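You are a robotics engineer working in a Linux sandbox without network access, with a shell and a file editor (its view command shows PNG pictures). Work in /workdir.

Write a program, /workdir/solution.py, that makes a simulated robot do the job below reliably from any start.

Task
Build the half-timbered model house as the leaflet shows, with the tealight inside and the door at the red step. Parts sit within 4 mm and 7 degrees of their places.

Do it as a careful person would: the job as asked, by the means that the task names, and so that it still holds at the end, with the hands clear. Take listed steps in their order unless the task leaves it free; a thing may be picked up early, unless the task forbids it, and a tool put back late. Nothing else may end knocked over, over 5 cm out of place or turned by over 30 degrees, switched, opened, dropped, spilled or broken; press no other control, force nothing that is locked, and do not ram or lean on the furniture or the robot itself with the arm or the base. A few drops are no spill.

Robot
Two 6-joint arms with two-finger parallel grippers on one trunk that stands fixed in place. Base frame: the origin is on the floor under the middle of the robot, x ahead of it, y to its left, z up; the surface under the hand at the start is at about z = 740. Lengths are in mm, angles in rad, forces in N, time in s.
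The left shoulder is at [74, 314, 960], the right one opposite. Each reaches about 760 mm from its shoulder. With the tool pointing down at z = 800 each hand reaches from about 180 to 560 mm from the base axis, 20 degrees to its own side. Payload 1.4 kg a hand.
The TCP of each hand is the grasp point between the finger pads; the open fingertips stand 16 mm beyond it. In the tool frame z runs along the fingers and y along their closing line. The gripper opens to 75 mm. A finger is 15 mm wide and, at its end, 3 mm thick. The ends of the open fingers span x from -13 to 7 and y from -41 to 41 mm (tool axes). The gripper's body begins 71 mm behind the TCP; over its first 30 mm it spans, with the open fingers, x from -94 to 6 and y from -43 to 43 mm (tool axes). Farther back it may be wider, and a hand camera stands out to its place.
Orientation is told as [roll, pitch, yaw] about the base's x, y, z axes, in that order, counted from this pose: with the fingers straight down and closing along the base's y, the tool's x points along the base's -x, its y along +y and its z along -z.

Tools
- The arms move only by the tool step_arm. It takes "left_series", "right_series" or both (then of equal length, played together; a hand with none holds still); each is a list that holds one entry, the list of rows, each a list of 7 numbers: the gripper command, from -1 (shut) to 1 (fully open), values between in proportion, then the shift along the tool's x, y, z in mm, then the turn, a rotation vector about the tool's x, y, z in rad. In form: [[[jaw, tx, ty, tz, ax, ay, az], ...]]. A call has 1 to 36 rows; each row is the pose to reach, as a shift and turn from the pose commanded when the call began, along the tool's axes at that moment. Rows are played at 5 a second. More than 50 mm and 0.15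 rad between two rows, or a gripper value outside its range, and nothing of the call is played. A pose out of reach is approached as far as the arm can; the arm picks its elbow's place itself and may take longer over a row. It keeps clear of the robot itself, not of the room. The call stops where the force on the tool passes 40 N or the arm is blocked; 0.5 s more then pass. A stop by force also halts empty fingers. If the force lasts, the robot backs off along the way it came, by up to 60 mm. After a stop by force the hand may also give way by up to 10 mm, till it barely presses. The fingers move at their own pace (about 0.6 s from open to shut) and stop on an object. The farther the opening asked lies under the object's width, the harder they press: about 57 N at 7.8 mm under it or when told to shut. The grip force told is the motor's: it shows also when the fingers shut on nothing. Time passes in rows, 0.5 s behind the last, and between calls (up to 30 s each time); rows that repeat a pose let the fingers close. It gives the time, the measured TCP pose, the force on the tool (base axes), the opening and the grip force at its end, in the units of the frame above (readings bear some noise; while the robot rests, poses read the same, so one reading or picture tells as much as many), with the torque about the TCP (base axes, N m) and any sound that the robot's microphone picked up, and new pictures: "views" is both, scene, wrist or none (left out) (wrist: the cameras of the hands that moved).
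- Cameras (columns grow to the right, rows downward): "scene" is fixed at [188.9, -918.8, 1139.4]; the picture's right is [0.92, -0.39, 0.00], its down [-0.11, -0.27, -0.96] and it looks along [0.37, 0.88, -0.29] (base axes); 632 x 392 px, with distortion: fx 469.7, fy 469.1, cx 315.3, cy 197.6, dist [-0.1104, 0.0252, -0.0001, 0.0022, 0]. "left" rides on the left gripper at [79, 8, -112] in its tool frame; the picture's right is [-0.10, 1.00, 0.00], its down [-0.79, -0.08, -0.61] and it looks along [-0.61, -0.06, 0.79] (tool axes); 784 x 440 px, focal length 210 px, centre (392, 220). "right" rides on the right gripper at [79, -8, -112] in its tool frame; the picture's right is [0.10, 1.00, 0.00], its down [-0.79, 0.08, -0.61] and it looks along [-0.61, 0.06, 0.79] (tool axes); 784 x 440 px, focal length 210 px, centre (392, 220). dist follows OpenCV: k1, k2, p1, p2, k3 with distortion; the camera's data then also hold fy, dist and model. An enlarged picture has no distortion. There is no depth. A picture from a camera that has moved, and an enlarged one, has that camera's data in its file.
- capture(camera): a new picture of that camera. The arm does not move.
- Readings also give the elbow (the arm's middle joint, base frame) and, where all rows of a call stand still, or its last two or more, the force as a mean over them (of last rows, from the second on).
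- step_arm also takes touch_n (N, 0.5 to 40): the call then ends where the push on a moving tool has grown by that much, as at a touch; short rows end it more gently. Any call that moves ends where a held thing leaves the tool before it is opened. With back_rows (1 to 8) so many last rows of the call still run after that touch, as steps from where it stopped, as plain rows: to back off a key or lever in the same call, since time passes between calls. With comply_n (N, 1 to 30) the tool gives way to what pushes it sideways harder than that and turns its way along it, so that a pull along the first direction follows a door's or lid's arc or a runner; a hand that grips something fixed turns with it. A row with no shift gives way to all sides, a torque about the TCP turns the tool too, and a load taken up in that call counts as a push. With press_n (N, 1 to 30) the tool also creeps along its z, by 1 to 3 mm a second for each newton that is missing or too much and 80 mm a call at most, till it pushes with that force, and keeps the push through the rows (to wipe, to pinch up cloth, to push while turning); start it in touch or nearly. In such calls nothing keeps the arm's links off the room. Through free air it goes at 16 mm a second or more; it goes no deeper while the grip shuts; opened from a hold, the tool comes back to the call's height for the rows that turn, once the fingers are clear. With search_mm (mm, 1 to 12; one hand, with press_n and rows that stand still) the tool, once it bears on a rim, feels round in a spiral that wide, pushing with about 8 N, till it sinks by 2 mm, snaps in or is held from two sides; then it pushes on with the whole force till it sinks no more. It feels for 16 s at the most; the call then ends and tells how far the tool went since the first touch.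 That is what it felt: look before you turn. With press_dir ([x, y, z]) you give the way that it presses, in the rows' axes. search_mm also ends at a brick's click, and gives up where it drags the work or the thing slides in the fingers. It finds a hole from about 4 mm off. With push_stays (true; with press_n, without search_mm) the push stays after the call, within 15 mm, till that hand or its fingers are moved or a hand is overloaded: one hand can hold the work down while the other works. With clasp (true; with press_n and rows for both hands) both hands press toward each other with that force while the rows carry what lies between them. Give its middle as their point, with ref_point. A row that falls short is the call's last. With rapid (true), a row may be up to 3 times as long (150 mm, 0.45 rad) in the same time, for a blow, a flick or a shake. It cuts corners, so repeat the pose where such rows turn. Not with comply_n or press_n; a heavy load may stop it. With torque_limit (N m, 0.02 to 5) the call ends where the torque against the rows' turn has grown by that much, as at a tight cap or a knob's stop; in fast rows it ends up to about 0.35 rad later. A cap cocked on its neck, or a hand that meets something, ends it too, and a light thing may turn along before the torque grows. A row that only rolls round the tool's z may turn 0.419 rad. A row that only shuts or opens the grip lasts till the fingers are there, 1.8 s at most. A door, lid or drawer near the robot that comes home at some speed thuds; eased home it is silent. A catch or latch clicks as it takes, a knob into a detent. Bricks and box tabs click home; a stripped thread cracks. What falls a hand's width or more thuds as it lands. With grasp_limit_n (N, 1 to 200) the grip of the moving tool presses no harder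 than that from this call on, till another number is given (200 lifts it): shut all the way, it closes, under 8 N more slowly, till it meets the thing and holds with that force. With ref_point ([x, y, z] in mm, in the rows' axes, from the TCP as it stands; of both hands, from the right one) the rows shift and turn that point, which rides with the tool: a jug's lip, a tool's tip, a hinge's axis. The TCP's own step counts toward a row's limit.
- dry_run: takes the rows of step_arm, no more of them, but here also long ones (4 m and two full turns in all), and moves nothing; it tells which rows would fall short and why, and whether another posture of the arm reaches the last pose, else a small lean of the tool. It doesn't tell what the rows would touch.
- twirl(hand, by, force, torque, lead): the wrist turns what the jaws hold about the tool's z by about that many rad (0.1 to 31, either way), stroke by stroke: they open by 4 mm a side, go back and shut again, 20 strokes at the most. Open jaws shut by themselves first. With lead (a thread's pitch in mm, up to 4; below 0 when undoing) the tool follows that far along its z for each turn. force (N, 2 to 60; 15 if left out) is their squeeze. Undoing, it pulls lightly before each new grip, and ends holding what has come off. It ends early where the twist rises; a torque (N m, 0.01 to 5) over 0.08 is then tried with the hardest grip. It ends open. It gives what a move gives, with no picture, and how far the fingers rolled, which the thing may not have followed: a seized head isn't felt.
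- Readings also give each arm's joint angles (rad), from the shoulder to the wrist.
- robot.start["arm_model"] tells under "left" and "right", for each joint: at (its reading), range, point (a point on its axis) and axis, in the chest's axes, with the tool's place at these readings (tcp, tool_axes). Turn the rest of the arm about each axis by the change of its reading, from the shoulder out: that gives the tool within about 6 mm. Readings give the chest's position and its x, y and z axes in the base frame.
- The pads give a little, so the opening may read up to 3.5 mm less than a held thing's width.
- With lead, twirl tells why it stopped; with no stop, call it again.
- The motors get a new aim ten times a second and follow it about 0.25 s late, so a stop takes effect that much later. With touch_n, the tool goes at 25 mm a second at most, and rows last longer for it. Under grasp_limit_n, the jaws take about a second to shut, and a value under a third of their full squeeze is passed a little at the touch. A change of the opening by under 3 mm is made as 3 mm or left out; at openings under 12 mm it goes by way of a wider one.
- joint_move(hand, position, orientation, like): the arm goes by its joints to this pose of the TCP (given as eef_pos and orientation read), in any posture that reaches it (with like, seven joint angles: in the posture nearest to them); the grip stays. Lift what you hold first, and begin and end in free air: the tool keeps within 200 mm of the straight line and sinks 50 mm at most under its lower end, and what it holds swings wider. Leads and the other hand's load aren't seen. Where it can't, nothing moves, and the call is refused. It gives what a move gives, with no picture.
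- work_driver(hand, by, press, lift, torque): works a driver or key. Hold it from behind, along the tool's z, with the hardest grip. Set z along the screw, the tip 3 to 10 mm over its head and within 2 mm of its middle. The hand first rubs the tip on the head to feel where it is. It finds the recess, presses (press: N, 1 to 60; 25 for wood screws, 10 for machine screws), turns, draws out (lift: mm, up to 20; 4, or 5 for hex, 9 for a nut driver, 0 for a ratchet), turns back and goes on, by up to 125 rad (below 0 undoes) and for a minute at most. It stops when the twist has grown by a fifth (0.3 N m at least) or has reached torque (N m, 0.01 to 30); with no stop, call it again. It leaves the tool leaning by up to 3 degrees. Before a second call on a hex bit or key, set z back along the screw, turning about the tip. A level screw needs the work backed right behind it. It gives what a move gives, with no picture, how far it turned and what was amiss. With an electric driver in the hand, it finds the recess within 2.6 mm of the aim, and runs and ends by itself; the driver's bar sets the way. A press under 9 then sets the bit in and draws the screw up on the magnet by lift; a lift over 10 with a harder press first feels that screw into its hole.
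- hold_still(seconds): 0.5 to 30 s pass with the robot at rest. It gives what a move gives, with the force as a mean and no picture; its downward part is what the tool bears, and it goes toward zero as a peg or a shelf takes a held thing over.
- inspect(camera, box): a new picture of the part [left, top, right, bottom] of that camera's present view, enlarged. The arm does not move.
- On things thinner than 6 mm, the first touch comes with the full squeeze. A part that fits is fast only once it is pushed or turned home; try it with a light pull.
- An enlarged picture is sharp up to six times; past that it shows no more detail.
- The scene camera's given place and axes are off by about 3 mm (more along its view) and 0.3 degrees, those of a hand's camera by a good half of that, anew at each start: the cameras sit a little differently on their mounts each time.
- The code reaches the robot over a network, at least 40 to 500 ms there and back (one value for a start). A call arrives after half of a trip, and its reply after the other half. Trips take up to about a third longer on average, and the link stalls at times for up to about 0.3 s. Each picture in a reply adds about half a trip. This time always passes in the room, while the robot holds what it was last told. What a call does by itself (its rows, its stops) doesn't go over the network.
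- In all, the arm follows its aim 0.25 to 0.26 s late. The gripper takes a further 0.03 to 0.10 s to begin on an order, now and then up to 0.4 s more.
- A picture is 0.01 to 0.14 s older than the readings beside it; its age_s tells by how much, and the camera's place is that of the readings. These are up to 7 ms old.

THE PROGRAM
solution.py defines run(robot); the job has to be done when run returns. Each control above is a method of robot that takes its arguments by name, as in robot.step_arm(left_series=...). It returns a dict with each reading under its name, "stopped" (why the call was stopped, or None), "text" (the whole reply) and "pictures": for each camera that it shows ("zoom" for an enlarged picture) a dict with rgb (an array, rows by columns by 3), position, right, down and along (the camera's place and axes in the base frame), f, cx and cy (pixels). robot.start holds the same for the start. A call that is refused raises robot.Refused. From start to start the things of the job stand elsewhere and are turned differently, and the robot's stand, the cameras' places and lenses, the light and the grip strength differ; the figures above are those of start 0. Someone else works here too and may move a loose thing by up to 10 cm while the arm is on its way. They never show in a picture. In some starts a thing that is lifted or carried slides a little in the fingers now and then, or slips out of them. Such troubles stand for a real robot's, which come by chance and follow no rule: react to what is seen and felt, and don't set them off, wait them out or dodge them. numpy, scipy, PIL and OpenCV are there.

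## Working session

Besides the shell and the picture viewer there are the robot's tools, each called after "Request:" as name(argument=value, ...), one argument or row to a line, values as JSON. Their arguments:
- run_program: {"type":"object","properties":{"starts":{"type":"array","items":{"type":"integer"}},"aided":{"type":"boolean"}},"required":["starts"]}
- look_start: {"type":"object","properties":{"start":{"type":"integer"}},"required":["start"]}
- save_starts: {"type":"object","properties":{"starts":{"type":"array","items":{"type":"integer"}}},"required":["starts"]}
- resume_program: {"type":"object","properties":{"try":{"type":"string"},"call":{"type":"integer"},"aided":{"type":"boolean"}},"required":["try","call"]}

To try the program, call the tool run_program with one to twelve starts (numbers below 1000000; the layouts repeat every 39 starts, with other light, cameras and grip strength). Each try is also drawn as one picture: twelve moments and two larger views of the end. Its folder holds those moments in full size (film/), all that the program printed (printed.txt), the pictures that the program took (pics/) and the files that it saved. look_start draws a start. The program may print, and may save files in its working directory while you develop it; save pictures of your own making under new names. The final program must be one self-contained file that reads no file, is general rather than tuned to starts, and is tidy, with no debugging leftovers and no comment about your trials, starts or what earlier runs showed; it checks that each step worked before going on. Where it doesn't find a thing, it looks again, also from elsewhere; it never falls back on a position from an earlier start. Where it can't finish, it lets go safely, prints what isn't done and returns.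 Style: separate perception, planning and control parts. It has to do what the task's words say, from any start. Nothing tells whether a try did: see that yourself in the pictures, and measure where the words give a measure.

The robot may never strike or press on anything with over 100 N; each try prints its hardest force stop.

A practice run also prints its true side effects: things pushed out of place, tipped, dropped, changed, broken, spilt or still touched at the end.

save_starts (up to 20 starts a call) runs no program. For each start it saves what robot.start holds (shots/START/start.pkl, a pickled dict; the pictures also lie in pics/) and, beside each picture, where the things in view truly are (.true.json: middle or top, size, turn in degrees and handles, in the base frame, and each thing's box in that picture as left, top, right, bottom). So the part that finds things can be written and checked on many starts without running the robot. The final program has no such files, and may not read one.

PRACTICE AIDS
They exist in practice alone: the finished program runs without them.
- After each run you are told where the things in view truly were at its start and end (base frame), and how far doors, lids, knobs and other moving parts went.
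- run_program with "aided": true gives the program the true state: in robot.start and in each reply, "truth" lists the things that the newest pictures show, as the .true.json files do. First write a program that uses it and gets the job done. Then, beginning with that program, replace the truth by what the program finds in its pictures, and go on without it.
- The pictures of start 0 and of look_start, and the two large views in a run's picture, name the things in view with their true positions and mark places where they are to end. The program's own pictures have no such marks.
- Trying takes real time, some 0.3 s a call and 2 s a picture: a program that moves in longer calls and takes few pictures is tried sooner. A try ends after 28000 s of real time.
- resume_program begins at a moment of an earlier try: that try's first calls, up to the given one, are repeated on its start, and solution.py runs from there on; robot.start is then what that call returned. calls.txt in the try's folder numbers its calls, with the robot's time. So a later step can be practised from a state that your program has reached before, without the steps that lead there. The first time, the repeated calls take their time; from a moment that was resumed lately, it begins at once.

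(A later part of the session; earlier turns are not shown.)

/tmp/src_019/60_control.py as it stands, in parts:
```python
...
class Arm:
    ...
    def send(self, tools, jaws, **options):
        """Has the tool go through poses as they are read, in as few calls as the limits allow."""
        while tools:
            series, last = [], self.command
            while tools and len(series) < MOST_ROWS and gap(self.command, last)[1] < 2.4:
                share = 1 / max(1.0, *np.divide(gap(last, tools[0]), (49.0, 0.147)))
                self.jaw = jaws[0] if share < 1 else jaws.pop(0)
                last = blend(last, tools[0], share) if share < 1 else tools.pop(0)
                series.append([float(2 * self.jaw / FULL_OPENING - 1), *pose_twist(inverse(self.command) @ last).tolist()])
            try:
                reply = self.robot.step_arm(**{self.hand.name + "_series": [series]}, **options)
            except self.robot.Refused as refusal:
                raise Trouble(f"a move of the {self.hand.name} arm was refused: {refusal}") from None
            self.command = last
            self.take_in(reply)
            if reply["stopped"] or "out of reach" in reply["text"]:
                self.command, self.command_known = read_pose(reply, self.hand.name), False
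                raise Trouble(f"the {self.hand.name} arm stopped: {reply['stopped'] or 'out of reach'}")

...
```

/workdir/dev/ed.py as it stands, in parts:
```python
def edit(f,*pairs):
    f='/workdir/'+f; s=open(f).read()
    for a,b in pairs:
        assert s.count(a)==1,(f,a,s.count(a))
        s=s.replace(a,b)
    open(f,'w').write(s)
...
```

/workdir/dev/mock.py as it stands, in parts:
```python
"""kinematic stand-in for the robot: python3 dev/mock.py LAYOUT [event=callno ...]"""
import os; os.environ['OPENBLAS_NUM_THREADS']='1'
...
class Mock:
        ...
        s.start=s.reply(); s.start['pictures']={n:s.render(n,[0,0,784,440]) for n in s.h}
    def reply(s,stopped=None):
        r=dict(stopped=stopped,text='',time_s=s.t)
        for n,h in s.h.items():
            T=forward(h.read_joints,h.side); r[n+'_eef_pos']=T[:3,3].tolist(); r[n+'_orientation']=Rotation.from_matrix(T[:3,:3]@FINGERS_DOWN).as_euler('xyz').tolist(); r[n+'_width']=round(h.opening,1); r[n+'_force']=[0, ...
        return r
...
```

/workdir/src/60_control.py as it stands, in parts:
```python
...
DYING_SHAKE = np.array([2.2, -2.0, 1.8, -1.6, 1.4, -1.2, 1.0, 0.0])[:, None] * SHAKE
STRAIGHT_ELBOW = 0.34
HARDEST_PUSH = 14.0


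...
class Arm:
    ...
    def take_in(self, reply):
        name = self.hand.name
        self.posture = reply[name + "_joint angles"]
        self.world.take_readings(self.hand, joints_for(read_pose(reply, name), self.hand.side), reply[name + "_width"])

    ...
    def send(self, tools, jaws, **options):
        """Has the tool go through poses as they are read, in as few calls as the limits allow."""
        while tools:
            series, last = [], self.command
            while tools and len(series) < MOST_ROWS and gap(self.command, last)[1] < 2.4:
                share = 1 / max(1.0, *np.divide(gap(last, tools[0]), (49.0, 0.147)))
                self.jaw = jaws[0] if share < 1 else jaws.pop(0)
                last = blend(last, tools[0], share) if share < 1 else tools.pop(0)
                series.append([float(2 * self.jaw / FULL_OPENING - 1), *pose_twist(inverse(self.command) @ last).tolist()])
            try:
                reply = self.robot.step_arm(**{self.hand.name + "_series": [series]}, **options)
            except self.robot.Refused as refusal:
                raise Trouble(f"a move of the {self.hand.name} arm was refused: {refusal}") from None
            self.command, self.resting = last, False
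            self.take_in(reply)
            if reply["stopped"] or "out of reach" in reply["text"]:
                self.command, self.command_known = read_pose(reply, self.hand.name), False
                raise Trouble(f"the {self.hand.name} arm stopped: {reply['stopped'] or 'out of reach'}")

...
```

Request:
run_program(
  starts=[0],
  aided=true,
)

```text
start 0: the program ran to its end; ended at 29 s after 18 calls; force stops 0; side effects: none; picture: runs/020_start0/film.png
truly, at the start (base frame, mm): house plinth middle [392.0, 59.0, 754.0], turned 152.0 degrees; electric tealight middle [650.0, 225.0, 756.0], turned -153.0 degrees; corner post middle [348.0, 504.0, 803.0], turned 2.0 degrees; corner post middle [400.0, 505.0, 803.0], turned -88.0 degrees; corner post middle [452.0, 507.0, 803.0], turned 2.0 degrees; corner post middle [350.0, 452.0, 803.0], turned -88.0 degrees; wall post middle [402.0, 453.0, 797.0], turned 2.0 degrees; wall post middle [454.0, 455.0, 797.0], turned -88.0 degrees; door panel middle [422.0, 366.0, 783.0], turned -100.0 degrees; window panel middle [404.0, 260.0, 783.0], turned -100.0 degrees; plaster panel middle [468.0, 359.0, 783.0], turned -100.0 degrees; plaster panel middle [450.0, 252.0, 783.0], turned -100.0 degrees; brick panel middle [513.0, 351.0, 783.0], turned -100.0 degrees; brick panel middle [495.0, 245.0, 783.0], turned -100.0 degrees; timber frame middle [444.0, -175.0, 747.0], turned -105.0 degrees; house gable middle [415.0, -346.0, 777.0], turned 125.0 degrees
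truly, at the end (base frame, mm): house plinth middle [392.0, 59.0, 754.0], turned 152.0 degrees; electric tealight middle [650.0, 225.0, 756.0], turned -153.0 degrees; corner post middle [348.0, 504.0, 803.0], turned 2.0 degrees; corner post middle [400.0, 505.0, 803.0], turned -88.0 degrees; corner post middle [452.0, 507.0, 803.0], turned 2.0 degrees; corner post middle [350.0, 452.0, 803.0], turned -88.0 degrees; wall post middle [402.0, 453.0, 797.0], turned 2.0 degrees; wall post middle [454.0, 455.0, 797.0], turned -88.0 degrees; door panel middle [422.0, 366.0, 783.0], turned -100.0 degrees; window panel middle [404.0, 260.0, 783.0], turned -100.0 degrees; plaster panel middle [468.0, 359.0, 783.0], turned -100.0 degrees; plaster panel middle [450.0, 252.0, 783.0], turned -100.0 degrees; brick panel middle [513.0, 351.0, 783.0], turned -100.0 degrees; brick panel middle [495.0, 245.0, 783.0], turned -100.0 degrees; timber frame middle [444.0, -175.0, 747.0], turned -105.0 degrees; house gable middle [415.0, -346.0, 777.0], turned 125.0 degrees
move 1.9 [335.6, 513.6, 941.7] [-0.585, 0.438, 0.0, 1.44, 1.26, 1.581, -0.583]
hold 3.2 [335.8, 513.7, 941.7] [-0.585, 0.438, 0.0, 1.44, 1.258, 1.581, -0.583]
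zero 4.4 [335.9, 513.7, 941.7] [-0.585, 0.438, 0.0, 1.44, 1.258, 1.581, -0.583]
hold 5.7 [336.0, 513.7, 941.8] [-0.585, 0.438, 0.0, 1.44, 1.258, 1.581, -0.583]
zero 6.9 [336.0, 513.7, 941.8] [-0.585, 0.438, 0.0, 1.44, 1.258, 1.581, -0.583]
back 8.9 [223.1, 514.5, 1002.7] [-0.798, 0.091, 0.0, 1.641, 1.398, 1.583, -0.787]
move 10.9 [334.8, 513.5, 942.0] [-0.586, 0.436, 0.0, 1.442, 1.262, 1.581, -0.583]
hold 12.2 [334.8, 513.5, 942.1] [-0.586, 0.436, 0.0, 1.442, 1.262, 1.581, -0.583]
back 14.2 [223.7, 515.5, 1000.8] [-0.798, 0.094, 0.0, 1.644, 1.391, 1.583, -0.789]
hold 15.6 [223.4, 515.5, 1000.9] [-0.799, 0.094, 0.0, 1.644, 1.391, 1.583, -0.789]
move 17.6 [335.9, 513.4, 944.4] [-0.585, 0.44, 0.0, 1.429, 1.271, 1.581, -0.581]
hold 18.9 [336.4, 513.9, 944.6] [-0.585, 0.44, 0.0, 1.428, 1.271, 1.581, -0.581]
back 20.9 [223.4, 513.1, 1001.3] [-0.794, 0.087, 0.0, 1.649, 1.391, 1.583, -0.784]
hold 22.2 [223.1, 513.0, 1001.2] [-0.794, 0.087, 0.0, 1.651, 1.393, 1.583, -0.784]
move 24.2 [335.0, 513.5, 942.9] [-0.586, 0.436, 0.0, 1.438, 1.265, 1.581, -0.583]
hold 25.5 [335.4, 513.7, 942.8] [-0.585, 0.438, 0.0, 1.436, 1.264, 1.581, -0.583]
back 27.5 [221.9, 515.1, 1000.8] [-0.803, 0.089, 0.0, 1.649, 1.391, 1.583, -0.792]
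hold 28.8 [221.7, 515.2, 1000.8] [-0.803, 0.089, 0.0, 1.649, 1.391, 1.583, -0.792]
```

```bash
cd /workdir && cat > /tmp/e1.py <<'EOF'
exec(open('dev/ed.py').read())
edit('src/60_control.py',
('''            self.command, self.resting = last, False
            self.take_in(reply)
''','''            self.command = last
            self.take_in(reply)
            self.resting = self.hand.joints[1] < STRETCHED and np.linalg.norm(reply[self.hand.name + "_force"]) < 4
'''),
('STRAIGHT_ELBOW = 0.34\n','STRAIGHT_ELBOW = 0.34\nSTRETCHED = 0.8  # from this angle of the shoulder on, the arm swings for a while after a move\n'))
edit('dev/mock.py',("def reply(s,stopped=None):","def reply(s,stopped=None):"))
EOF
python /tmp/e1.py; ./build.sh dev/hook.py; sed -n 15,19p dev/mock.py | cut -c1-330
dev/all.sh $(seq 0 38) > /tmp/pall.txt 2>&1 &
sleep 570; cat /tmp/pa.txt /tmp/pb.txt | wc -l
```

```text
    def reply(s,stopped=None):
        r=dict(stopped=stopped,text='',time_s=s.t)
        for n,h in s.h.items():
            T=forward(h.read_joints,h.side); r[n+'_eef_pos']=T[:3,3].tolist(); r[n+'_orientation']=Rotation.from_matrix(T[:3,:3]@FINGERS_DOWN).as_euler('xyz').tolist(); r[n+'_width']=round(h.opening,1); r[n+'_force']=[0,0,0]; r[n+'_joint angles']=[0]*7
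        return r
29
```

```bash
cd /workdir && sleep 240; cat /tmp/pall.txt
```

```text
(no output)
```

```bash
cd /workdir && cat /tmp/pa.txt /tmp/pb.txt | wc -l; sleep 120; cat /tmp/pall.txt; pgrep -af plan.py; cat dev/plan.py | tail -n 45 | cut -c1-240
```

```text
36
0: (399,57,151)->(344,89,171) l | plL1 gaR1 riR5 25s
1: (468,72,-84)->(336,54,-9) llrll | plL1 gaR2 40s
2: (449,59,-30)->(350,73,-15) ll | plL1 gaR9~45 riL7~45 ro>L1 26s
3: (419,6,-83)->(301,65,-78) lll | plL1 gaR2 ro>L8~30 ro>R0 27s
4: (456,-27,-85)->(320,72,-94) rrl | rake(0,38s)r plL1 gaR8~45 riL4 71s
5: (356,12,72)->(316,22,3) rllr | plL1 gaR1 30s
6: (436,16,-95)->(302,73,-90) lll | teL4 plL1 gaR7~30 ro>L1 ro>R0 41s
7: (437,-89,26)->(335,-98,1) rrl | plL1 gaR3~15 20s
8: (378,-23,15)->(329,-39,1) r | plL1 gaR0 21s
9: (432,125,-8)->(359,113,-1) l | plL1 gaR8~45 riL4~15 20s
10: (463,-90,-94)->(341,-80,-24) rrlrr | plL1 gaR1 ro-s ro-s ro-s ro-s ro-s ro>L9~30 ro>L1 roR1!5 57s
11: (373,-45,107)->(331,66,110) lrrrll | plL1 gaR1 ri>R4 ro>R1 56s
12: (347,1,-107)->(317,7,-175) lrlr | plL1 gaR1 44s
13: (356,4,-160)->(323,-30,-176) rl | plL1 gaR5~15 26s
14: (475,-27,-94)->(306,15,-3) llrrlr | plL1 gaR7~45 56s
15: (469,18,-90)->(327,105,-43) [ri]llrl | plL1 gaR0 51s
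16: (377,-117,-164)->(330,-56,170) rr | plL1 gaR3 riR7~45 ro>L3 32s
17: (427,-4,99)->(320,-29,178) lrlr | plL1 gaR8~45 riR4 38s
18: (471,110,-89)->(348,158,-51) [ri]lll | plL1 gaR1 ro-s ro-s ro-s ro-s ro-s ro-s ro>L5~15 ro>R0 72s
19: (315,-31,18)->(320,-32,2) ll | plL1 gaR1 28s
20: (500,-78,-91)->(359,63,-73) rrrr | plL1 brL3~3 ro>L2 ro>R1 44s
21: (264,91,-98)->(291,84,-91) r | plL1 gaR5~30 ro>L6~15 24s
22: (371,-99,-34)->(328,-60,-13) lrrr | plL1 gaR5~30 ro>R2 ro-s ro-s ro>L6~15 44s
23: (464,5,-92)->(323,52,-13) [ri]llrrll | plL1 gaR1 64s
24: (406,153,177)->(318,134,-175) l | plL1 gaR1 ro>L9~30 16s
25: (438,-8,-177)->(310,156,177) rll | plL1 gaR1 ri>R4 35s
26: (509,-25,-92)->(325,41,177) [ti][ri]rrrll | te-s rake(0,85s)rrr plL1 brL1~3 brL2~3 ro-s ro>L9~30 199s
27: (376,51,158)->(312,79,179) l | plL1 ga-s gaR4~15 ro-s ro>L2 24s
28: (491,8,-96)->(321,101,-68) [ri]llrl | plL1 gaR3~15 ro>R1 ro-s ro-s 56s
29: (317,76,-94)->(312,101,-74) ll | plL1 gaR2 ro>R1 ro>L1 26s
30: (382,-65,164)->(341,-46,166) r | plL1 gaR1 riR4~15 ro>L5~15 20s
31: (461,-16,0)->(388,-39,10) l | rake(0,13s)rr plL1 gaR1 riR5~30 ro>R1 38s
32: (574,-96,-88)->(331,58,-73) [ti]rrrrr | rake(-20,7s)rrr teR4 plL1 gaR6~30 riR7~45 ro>R10~30 ro-s ro-s roL8~30 58s
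33: (493,11,-96)->(337,-15,-18) [ga][ri]llrl | plL1 gaR0 ro-s ro-s ro-s ro>L9~30 80s
34: (308,-5,152)->(325,-20,-171) lll | plL1 gaR1 34s
35: (431,27,-17)->(359,25,-6) l | plL1 gaR4~15 ro-s ro-s ro>L2 ch-s 24s
36: (409,-52,172)->(339,-40,172) rr | plL1 gaR0 21s
37: (467,76,169)->(315,73,176) [ri]ll | plL1 gaR1 ro>L10~30 34s
38: (420,106,-107)->(316,121,177) lllll | plL1 gaR4~15 riL7~45 ro>L1 **chimney ['(0,0,0)']** 41s
        q=waiting_joints(PL.room(h),plinth.pose,rng); PL.waiting[h]=q; W.take_readings(h,q,75)
        if verbose: print(q,h.pose[:3,3],h.camera.pose[:3,3])
    bad=0
    for step in LEAFLET:
        for kind in dict.fromkeys(k for k,_ in step):
            goals=[Goal(plinth,pl,kind.depth,True) for k,pl in step if k is kind]
            for tries in range(3*len(goals)+12):
                things=[t for t in W.things if t.kind is kind and not t.built]
                if not things or not goals: break
                t1=time.time(); tr=plan_move(PL,things,goals); thing=tr and tr.thing
                if isinstance(tr,Shove): shove(tr); txt+=f" {thing.kind.name[:2]}-s"; continue
                if isinstance(tr,Raking):
                    pu=Pusher(tr.taking.hand,CORNER_POST,inverse(tr.taking.grip)); txt+=' rake(%.0f,%.0fs)'%(np.arcsin(tr.taking.grip[2,0])/DEG,time.time()-t1)
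                    for _ in range(8):
                        if not (sh:=plan_fetch(PL,thing,pu)): break
                        shove(sh); txt+='r'
                    continue
                if tr is None or tries==3*len([k for k,_ in step if k is kind])+11:
                    if verbose:
                        P(open(f'/tmp/fail{s}.pkl','wb')).dump((W,G,[PL.waiting[h] for h in W.hands],W.things.index(things[0]),goals[0].place))
                        for t in things:
                            for tk in PL.takings(t):
                                ok=np.flatnonzero(np.isfinite(tk.costs)); good=[k for k in ok[:80] if np.isfinite(tk.check(k).cost)]
                                print('  FAIL',kind.name,f(t.pose),tk.room.hand.name,'rough',len(ok),'approach',sum(np.isfinite(x.approach.cost) for x in tk.checked.values()),'good',[(int(k),round(tk.costs[k],1)) for k in good][:6],end=' ')
                                for g in goals:
                                    S=Settings(tk.room,kind,g); ok=np.argwhere(np.isfinite(S.costs))[:80]; good=[int(k) for u,k in ok if np.isfinite(S.check(u,k).cost)]
                                    print('set',len(ok),sum(np.isfinite(x.entry.cost) for x in S.checked.values()),good[:8],end=' ')
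                                print()
                    txt+=f' **{kind.name} {[f(t.pose) for t in things]}**'; bad+=1
                    for t,g in zip(things,goals): t.support,t.place,t.seat=plinth,g.place,g
                    break
                tk,st=tr.taking,tr.setting; h=tk.hand; o=[x for x in W.hands if x is not h][0]; W.take_readings(o,PL.waiting[o],75)
                a=joints_for(shifted(thing.pose@tk.station,tk.approach.corners[-1]),h.side)
                r1,d1=PL.room(h).route(h.joints,a,cover_of(hand_bodies(tk.approach.opening)),rng)
                b=joints_for(shifted(thing.pose@tk.station,tk.lift.corners[-1]),h.side); c=joints_for(shifted(st.goal.pose@tk.grip,st.entry.corners[-1]),h.side)
                r2,d2=PL.room(h,[thing]).route(b,c,cover_of(hand_bodies(tk.width)+[(thing.kind.hull,inverse(tk.grip))]),rng)
                slack=gap(tk.grip,tk.station)[1]/DEG
                if verbose: print(f'{thing.kind.name:14s}{h.name:6s}{f(thing.pose):18s}-> {f(st.goal.pose):18s} cost {tk.cost:.1f}+{st.cost:.1f} lean {lean(thing.pose@tk.station):.0f}/{lean(st.goal.pose@tk.grip):.0f} slack {slack:.0f} route
                txt+=f" {thing.kind.name[:2]}{'' if st.goal.final else '>'}{h.name[0].upper()}{tr.cost:.0f}"+(f'~{slack:.0f}' if slack>1 else '')+(f'!{max(d1,d2):.0f}' if max(d1,d2)>3 else '')
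                thing.support,thing.place=st.goal.support,st.goal.place
                W.take_readings(h,joints_for(shifted(st.goal.pose@tk.grip,st.retreat.corners[-1]),h.side),75)
                if st.goal.final: thing.seat=st.goal; goals=[g for g in goals if gap(g.place,st.goal.place)[0]>1]
    print(txt,f'{time.time()-t0:.0f}s',flush=True)
if __name__=='__main__':
    for s in sys.argv[1:]: s=="-" or dry(int(s),len(sys.argv)==2)
```

```bash
cd /workdir && (timeout 900 python dev/mock.py 38 > /tmp/m38.txt 2>&1 & timeout 900 python dev/mock.py 8 g9m2=slide g3m2=drop > /tmp/m8.txt 2>&1 & wait); tail -n 12 /tmp/m38.txt /tmp/m8.txt
```

```text
==> /tmp/m38.txt <==
built 19 t 1462 pics 287 cpu 311 ere it was. | 1086s chimney isn't where it was. | 1126s chimney isn't where it was. | 1172s chimney isn't where it was. | 1217s chimney isn't where it was. | 1266s chimney isn't where it was. | 1312s chimney isn't where it was. | 1370s chimney isn't where it was. | 1413s chimney isn't where it was. | 1462s Not built in: chimney.
truly on plinth: 19

==> /tmp/m8.txt <==
built 4 t 260 pics 48 cpu 137 | 256s Setback: there is no way to build the corner post in. | 256s Setback: there is no way to build the corner post in. | 260s Not built in: corner post, wall post, wall post, plaster panel, plaster panel, brick panel, brick panel, window panel, door panel, timber frame, gable, gable, ridge beam, roof half, roof half, chimney.
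truly on plinth: 4
```

```bash
cd /workdir && grep -h SURVEY runs/*_start38/trace.txt | cut -c1-400; grep -E "SHOVE|TAKE|SET|PRINT|SEARCH|FOUND|STOPPED|DONE" mock/8/trace.txt | cut -c1-150 | uniq -f2 | tail -n 12; ls runs/017_start38 runs/017_start38/snap | head -n 20; sed -n 1,32p dev/plan.py | cut -c1-200
```

```text
  52.7 c29  SURVEY plinth(421,107,740 y-108) panel (491,364,740 y-89) post r(347,564,740 y-6) timber(304,-153,740 y-179) roof h(582,-154,745 y-97) roof h(664,354,745 y-92) gable(568,-378,740 y-1) gable(708,-209,740 y159) ridge (679,84,746 y82) chimne(0,0,-5000 y0) tealig(602,173,740 y-16)
 135.4 c82  STOPPED the held thing left the tool
 135.4 c82  PRINT Setback: the left arm stopped: the held thing left the tool.
 135.4 c82  SEARCH corner post (242,-79,797 y-6)
 167.2 c98  FOUND corner post (250,11,765 y-96) up [0.0 -0.0 1.0]
 167.2 c98  TAKE corner post left (518,410,757 y-15) cost 0.2 lean 10 slack 0 grip [0.0 0.0 60.0] cpu 62
 184.8 c108 SET corner post (400,-6,764 y174) cost 0.2 lean 10 
 211.2 c124 DONE corner post [0.0 0.1 0.0][0.1 -0.0 -0.3]
 211.2 c124 TAKE corner post left (469,423,757 y-105) cost 0.3 lean 20 slack 0 grip [0.0 0.0 60.0] cpu 69
 229.6 c133 SET corner post (390,-95,764 y84) cost 0.2 lean 20 
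 255.7 c151 DONE corner post [0.2 -0.0 -0.0][-0.0 -0.1 -0.2]
 255.7 c151 PRINT Setback: there is no way to build the corner post in.
 260.3 c152 PRINT Not built in: corner post, wall post, wall post, plaster panel, plaster panel, brick panel, brick panel, window panel, door panel, t
runs/017_start38:
calls.pkl
calls.txt
film
film.png
pics
printed.txt
snap
solution.py
state
trace.txt
world.pkl

runs/017_start38/snap:
0003.pkl
0006.pkl
0008.pkl
0010.pkl
0012.pkl
0014.pkl
exec(open('/workdir/dev/surv.py').read().split("if __name__")[0])
KINDS={k.name:k for k in globals().values() if isinstance(k,Kind)}
class P(pickle.Pickler):
    def persistent_id(s,o): return o.name if isinstance(o,Kind) else '#'+o.__name__ if isinstance(o,type) and o.__module__==Kind.__module__ else None
class U(pickle.Unpickler):
    def persistent_load(s,n): return globals()[n[1:]] if n[0]=='#' else KINDS[n]
def world(s):
    f=f'/workdir/cache/w{s}.pkl'
    if not os.path.exists(f):
        W,V=load(s); S,out=survey(W,V); G=Ground(S,V); G.outlooks=None; P(open(f,'wb')).dump((W,G))
    W,G=U(open(f,"rb")).load()
    for t in W.things: t.__dict__.pop("built",0); t.seat=None; t.futile=set(); t.haunts=[]; t.fumbles=0
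    return W,G
def lean(T): return np.arccos(-T[2,2])/DEG
def dry(s,verbose=True):
    W,G=world(s); PL=Planner(W); PL.ground=G; plinth=W.things[0]; t0=time.time()
    for h in W.hands: PL.waiting[h]=np.array([-.8,0,1.4,1.4,1.57,0])
    f=lambda p:'(%d,%d,%d)'%(p[0,3],p[1,3],yaw_of(p)/DEG); p0=plinth.pose; rng=np.random.default_rng(s); acts=''
    def shove(sh):
        tw=pose_twist(sh.path[-1]); sh.thing.place=sh.thing.pose@twist_pose(tw*np.r_[1+rng.normal(size=2)*.1,0,0,0,1+rng.normal()*.15])
        if verbose: print('  shove',sh.thing.kind.name,sh.hand.name,f(sh.thing.pose),'lean %.0f'%lean(sh.tools[0]))
    for _ in range(14):
        mv,site=plan_site(PL,plinth)
        if verbose: print('site',f(site),f'{time.time()-t0:.1f}')
        if mv is None: break
        if isinstance(mv,Shove): shove(mv); acts+=mv.hand.name[0]
        else: mv.thing.place=mv.setting.goal.place; acts+='['+mv.thing.kind.name[:2]+']'
    txt=f'{s}: {f(p0)}->{f(plinth.pose)} {acts} {time.time()-t0:.0f}s |'
    for h in W.hands:
        q=waiting_joints(PL.room(h),plinth.pose,rng); PL.waiting[h]=q; W.take_readings(h,q,75)
        if verbose: print(q,h.pose[:3,3],h.camera.pose[:3,3])
    bad=0
```

```bash
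cd /workdir && grep -E "SHOVE|TAKE|SET|PRINT|SEARCH|FOUND|STOPPED|DONE" mock/8/trace.txt | cut -c1-150 | uniq -f2 | head -n 14; awk '{n=substr($2,2)+0; if(n>=82&&n<=98)print}' mock/8/trace.txt | cut -c8-130 | grep -v view | awk '!/q0\.[0-3]/' | head -n 50; ls shots/38/pics; python - <<'EOF'
import cv2
a=cv2.imread('/workdir/shots/38/pics/000_scene.png'); b=cv2.imread('/workdir/shots/38/pics/000_right.png'); c=cv2.imread('/workdir/shots/38/pics/000_left.png')
import numpy as np
a=cv2.resize(a,None,fx=2,fy=2,interpolation=cv2.INTER_CUBIC); w=1568
im=np.zeros((784+440,w,3),np.uint8); im[:784,:1264]=a; im[784:,:784]=b[::-1,::-1]; im[784:,784:]=c[::-1,::-1]; cv2.imwrite('/workdir/v/m.png',im)
EOF
```

```text
  12.0 c10  SHOVE plinth right (379,-25,740 y15) -> (319,-44,740 y-3) lean 0
  41.6 c28  SHOVED (318,-43,740 y-6) off [-1 1] -4
  41.6 c28  TAKE tealight left (641,-3,740 y25) cost 1.4 lean 45 slack 0 grip [0.0 0.0 19.0] cpu 26
  60.2 c38  SET tealight (318,-43,764 y-36) cost 1.1 lean 45 
  80.2 c52  DONE tealight [0.1 -0.0 0.0][0.0 -0.0 -0.0]
  80.2 c52  TAKE corner post left (403,385,757 y-105) cost 0.3 lean 0 slack 0 grip [0.0 0.0 60.0] cpu 34
  96.8 c60  SET corner post (251,11,764 y-96) cost 0.2 lean 0 
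 117.2 c74  DONE corner post [0.0 0.0 -0.0][0.0 0.0 0.2]
 117.2 c74  TAKE corner post left (418,436,757 y-15) cost 0.2 lean 10 slack 0 grip [0.0 0.0 60.0] cpu 43
 130.4 c81  SET corner post (241,-79,764 y-6) cost 0.2 lean 10 
 135.4 c82  STOPPED the held thing left the tool
 135.4 c82  PRINT Setback: the left arm stopped: the held thing left the tool.
 135.4 c82  SEARCH corner post (242,-79,797 y-6)
 167.2 c98  FOUND corner post (250,11,765 y-96) up [0.0 -0.0 1.0]
c82  STOPPED the held thing left the tool
c82  PRINT Setback: the left arm stopped: the held thing left the tool.
c82  SEARCH corner post (242,-79,797 y-6)
c84      fit plinth q0.74 n609 [0.1 -0.3 0.2][-0.1 -0.0 -0.0] 
c84      fit plinth q0.73 n609 [0.1 -0.3 0.2][-0.1 -0.0 -0.0] wide
c84      fit corner post q0.54 n168 [6.3 -2.9 1.2][-6.7 0.9 -0.0] wide
c84      fit plinth q0.73 n522 [-0.1 0.1 -0.0][0.1 0.4 0.3] 
c84      fit plinth q0.73 n523 [-0.2 0.1 -0.0][0.1 0.4 0.4] wide
c84      fit post rack q0.85 n56 [0.1 0.7 0.5][-0.0 0.0 0.2] 
c84      fit post rack q0.77 n44 [0.2 1.6 0.1][0.1 -0.0 0.2] wide
c86    travel left 3 [390 301 986] w 75.0
c87    travel right 2 [397 -81 954] w 75.0
c88      fit plinth q0.77 n792 [0.6 -0.2 0.4][-0.0 -0.1 -0.2] 
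c88      fit plinth q0.77 n789 [0.6 -0.2 0.4][-0.0 -0.1 -0.2] wide
c88      fit corner post q0.47 n125 [0.6 -4.0 -3.4][-4.1 -10.0 -0.1] wide
c88      fit corner post q0.57 n40 [5.3 3.9 3.0][5.0 -2.4 -8.2] wide
c88      fit corner post q0.53 n137 [0.1 -2.7 2.1][-3.9 -0.8 7.3] wide
c88      fit corner post q0.63 n56 [-6.3 5.4 -7.0][8.0 -6.9 14.6] wide
c88      fit corner post q0.73 n95 [5.7 -4.6 -1.4][-6.0 -11.7 11.2] wide
c88      fit corner post q0.53 n68 [4.4 7.1 -0.7][10.8 -3.0 -6.7] wide
c88      fit corner post q0.46 n42 [2.3 9.0 -1.7][0.7 -5.8 0.5] wide
c88      fit corner post q0.64 n115 [3.6 3.0 -0.1][-0.0 -0.0 2.0] wide
c88      fit corner post q0.51 n198 [10.1 -2.8 2.2][-8.1 -8.3 -4.0] wide
c88      fit corner post q0.58 n146 [7.6 -4.6 7.3][6.0 -9.7 3.2] wide
c88      fit corner post q0.41 n74 [3.4 6.5 1.9][11.1 -0.5 8.4] wide
c88      fit corner post q0.79 n98 [-2.2 -17.4 0.1][-6.6 0.5 0.3] wide
c89    travel right 2 [261 -6 940] w 75.0
c90      fit corner post q0.40 n182 [-2.2 2.2 -3.6][8.5 -6.4 24.5] wide
c91    travel right 2 [207 89 967] w 75.0
c92      fit plinth q0.71 n609 [-0.1 0.0 0.0][0.0 0.0 -0.1] 
c92      fit plinth q0.71 n611 [-0.1 0.0 -0.0][0.0 0.0 -0.1] wide
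c92      fit corner post q0.57 n140 [-8.7 5.1 -6.2][1.1 5.9 -1.1] wide
c92      fit corner post q0.53 n203 [-6.7 0.7 -5.5][-0.1 -1.2 -2.1] wide
c92      fit corner post q0.47 n249 [-2.8 4.3 12.0][-3.8 1.4 -2.5] wide
c92      fit corner post q0.89 n167 [0.7 2.1 -2.7][0.2 -0.0 14.4] wide
c93    travel right 2 [305 -311 912] w 75.0
c94    travel left 2 [296 145 901] w 75.0
c95      fit corner post q0.85 n378 [-0.2 0.4 -0.0][-0.2 -0.1 0.1] 
c95      fit corner post q0.85 n378 [-0.2 0.4 0.0][-0.2 -0.1 0.1] wide
c96    travel left 2 [391 301 986] w 75.0
c97    travel right 2 [289 -49 938] w 75.0
c98      fit corner post q0.77 n383 [0.3 0.5 -0.7][-0.0 -0.1 0.1] 
c98      fit corner post q0.73 n413 [0.2 0.5 -0.8][-0.0 -0.1 0.1] wide
c98      fit corner post q0.85 n379 [-0.2 0.1 0.4][-0.0 -0.1 0.0] wide
c98      fit corner post q0.82 n303 [-0.3 0.1 -0.3][0.0 0.1 0.0] wide
c98      fit corner post q0.75 n434 [0.3 0.0 -0.0][0.0 -0.0 0.1] wide
c98      fit corner post q0.83 n263 [0.1 0.2 -0.2][0.1 -0.0 0.0] wide
c98      fit corner post q0.67 n489 [0.1 -0.2 0.1][0.0 -0.0 0.1] wide
c98      fit corner post q0.67 n340 [0.2 -0.0 -0.2][0.0 -0.1 -0.0] wide
c98      fit corner post q0.78 n404 [-0.2 -0.1 0.1][0.0 -0.0 0.2] wide
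000_left.json
000_left.png
000_left.true.json
000_right.json
000_right.png
000_right.true.json
000_scene.json
000_scene.png
000_scene.true.json
```

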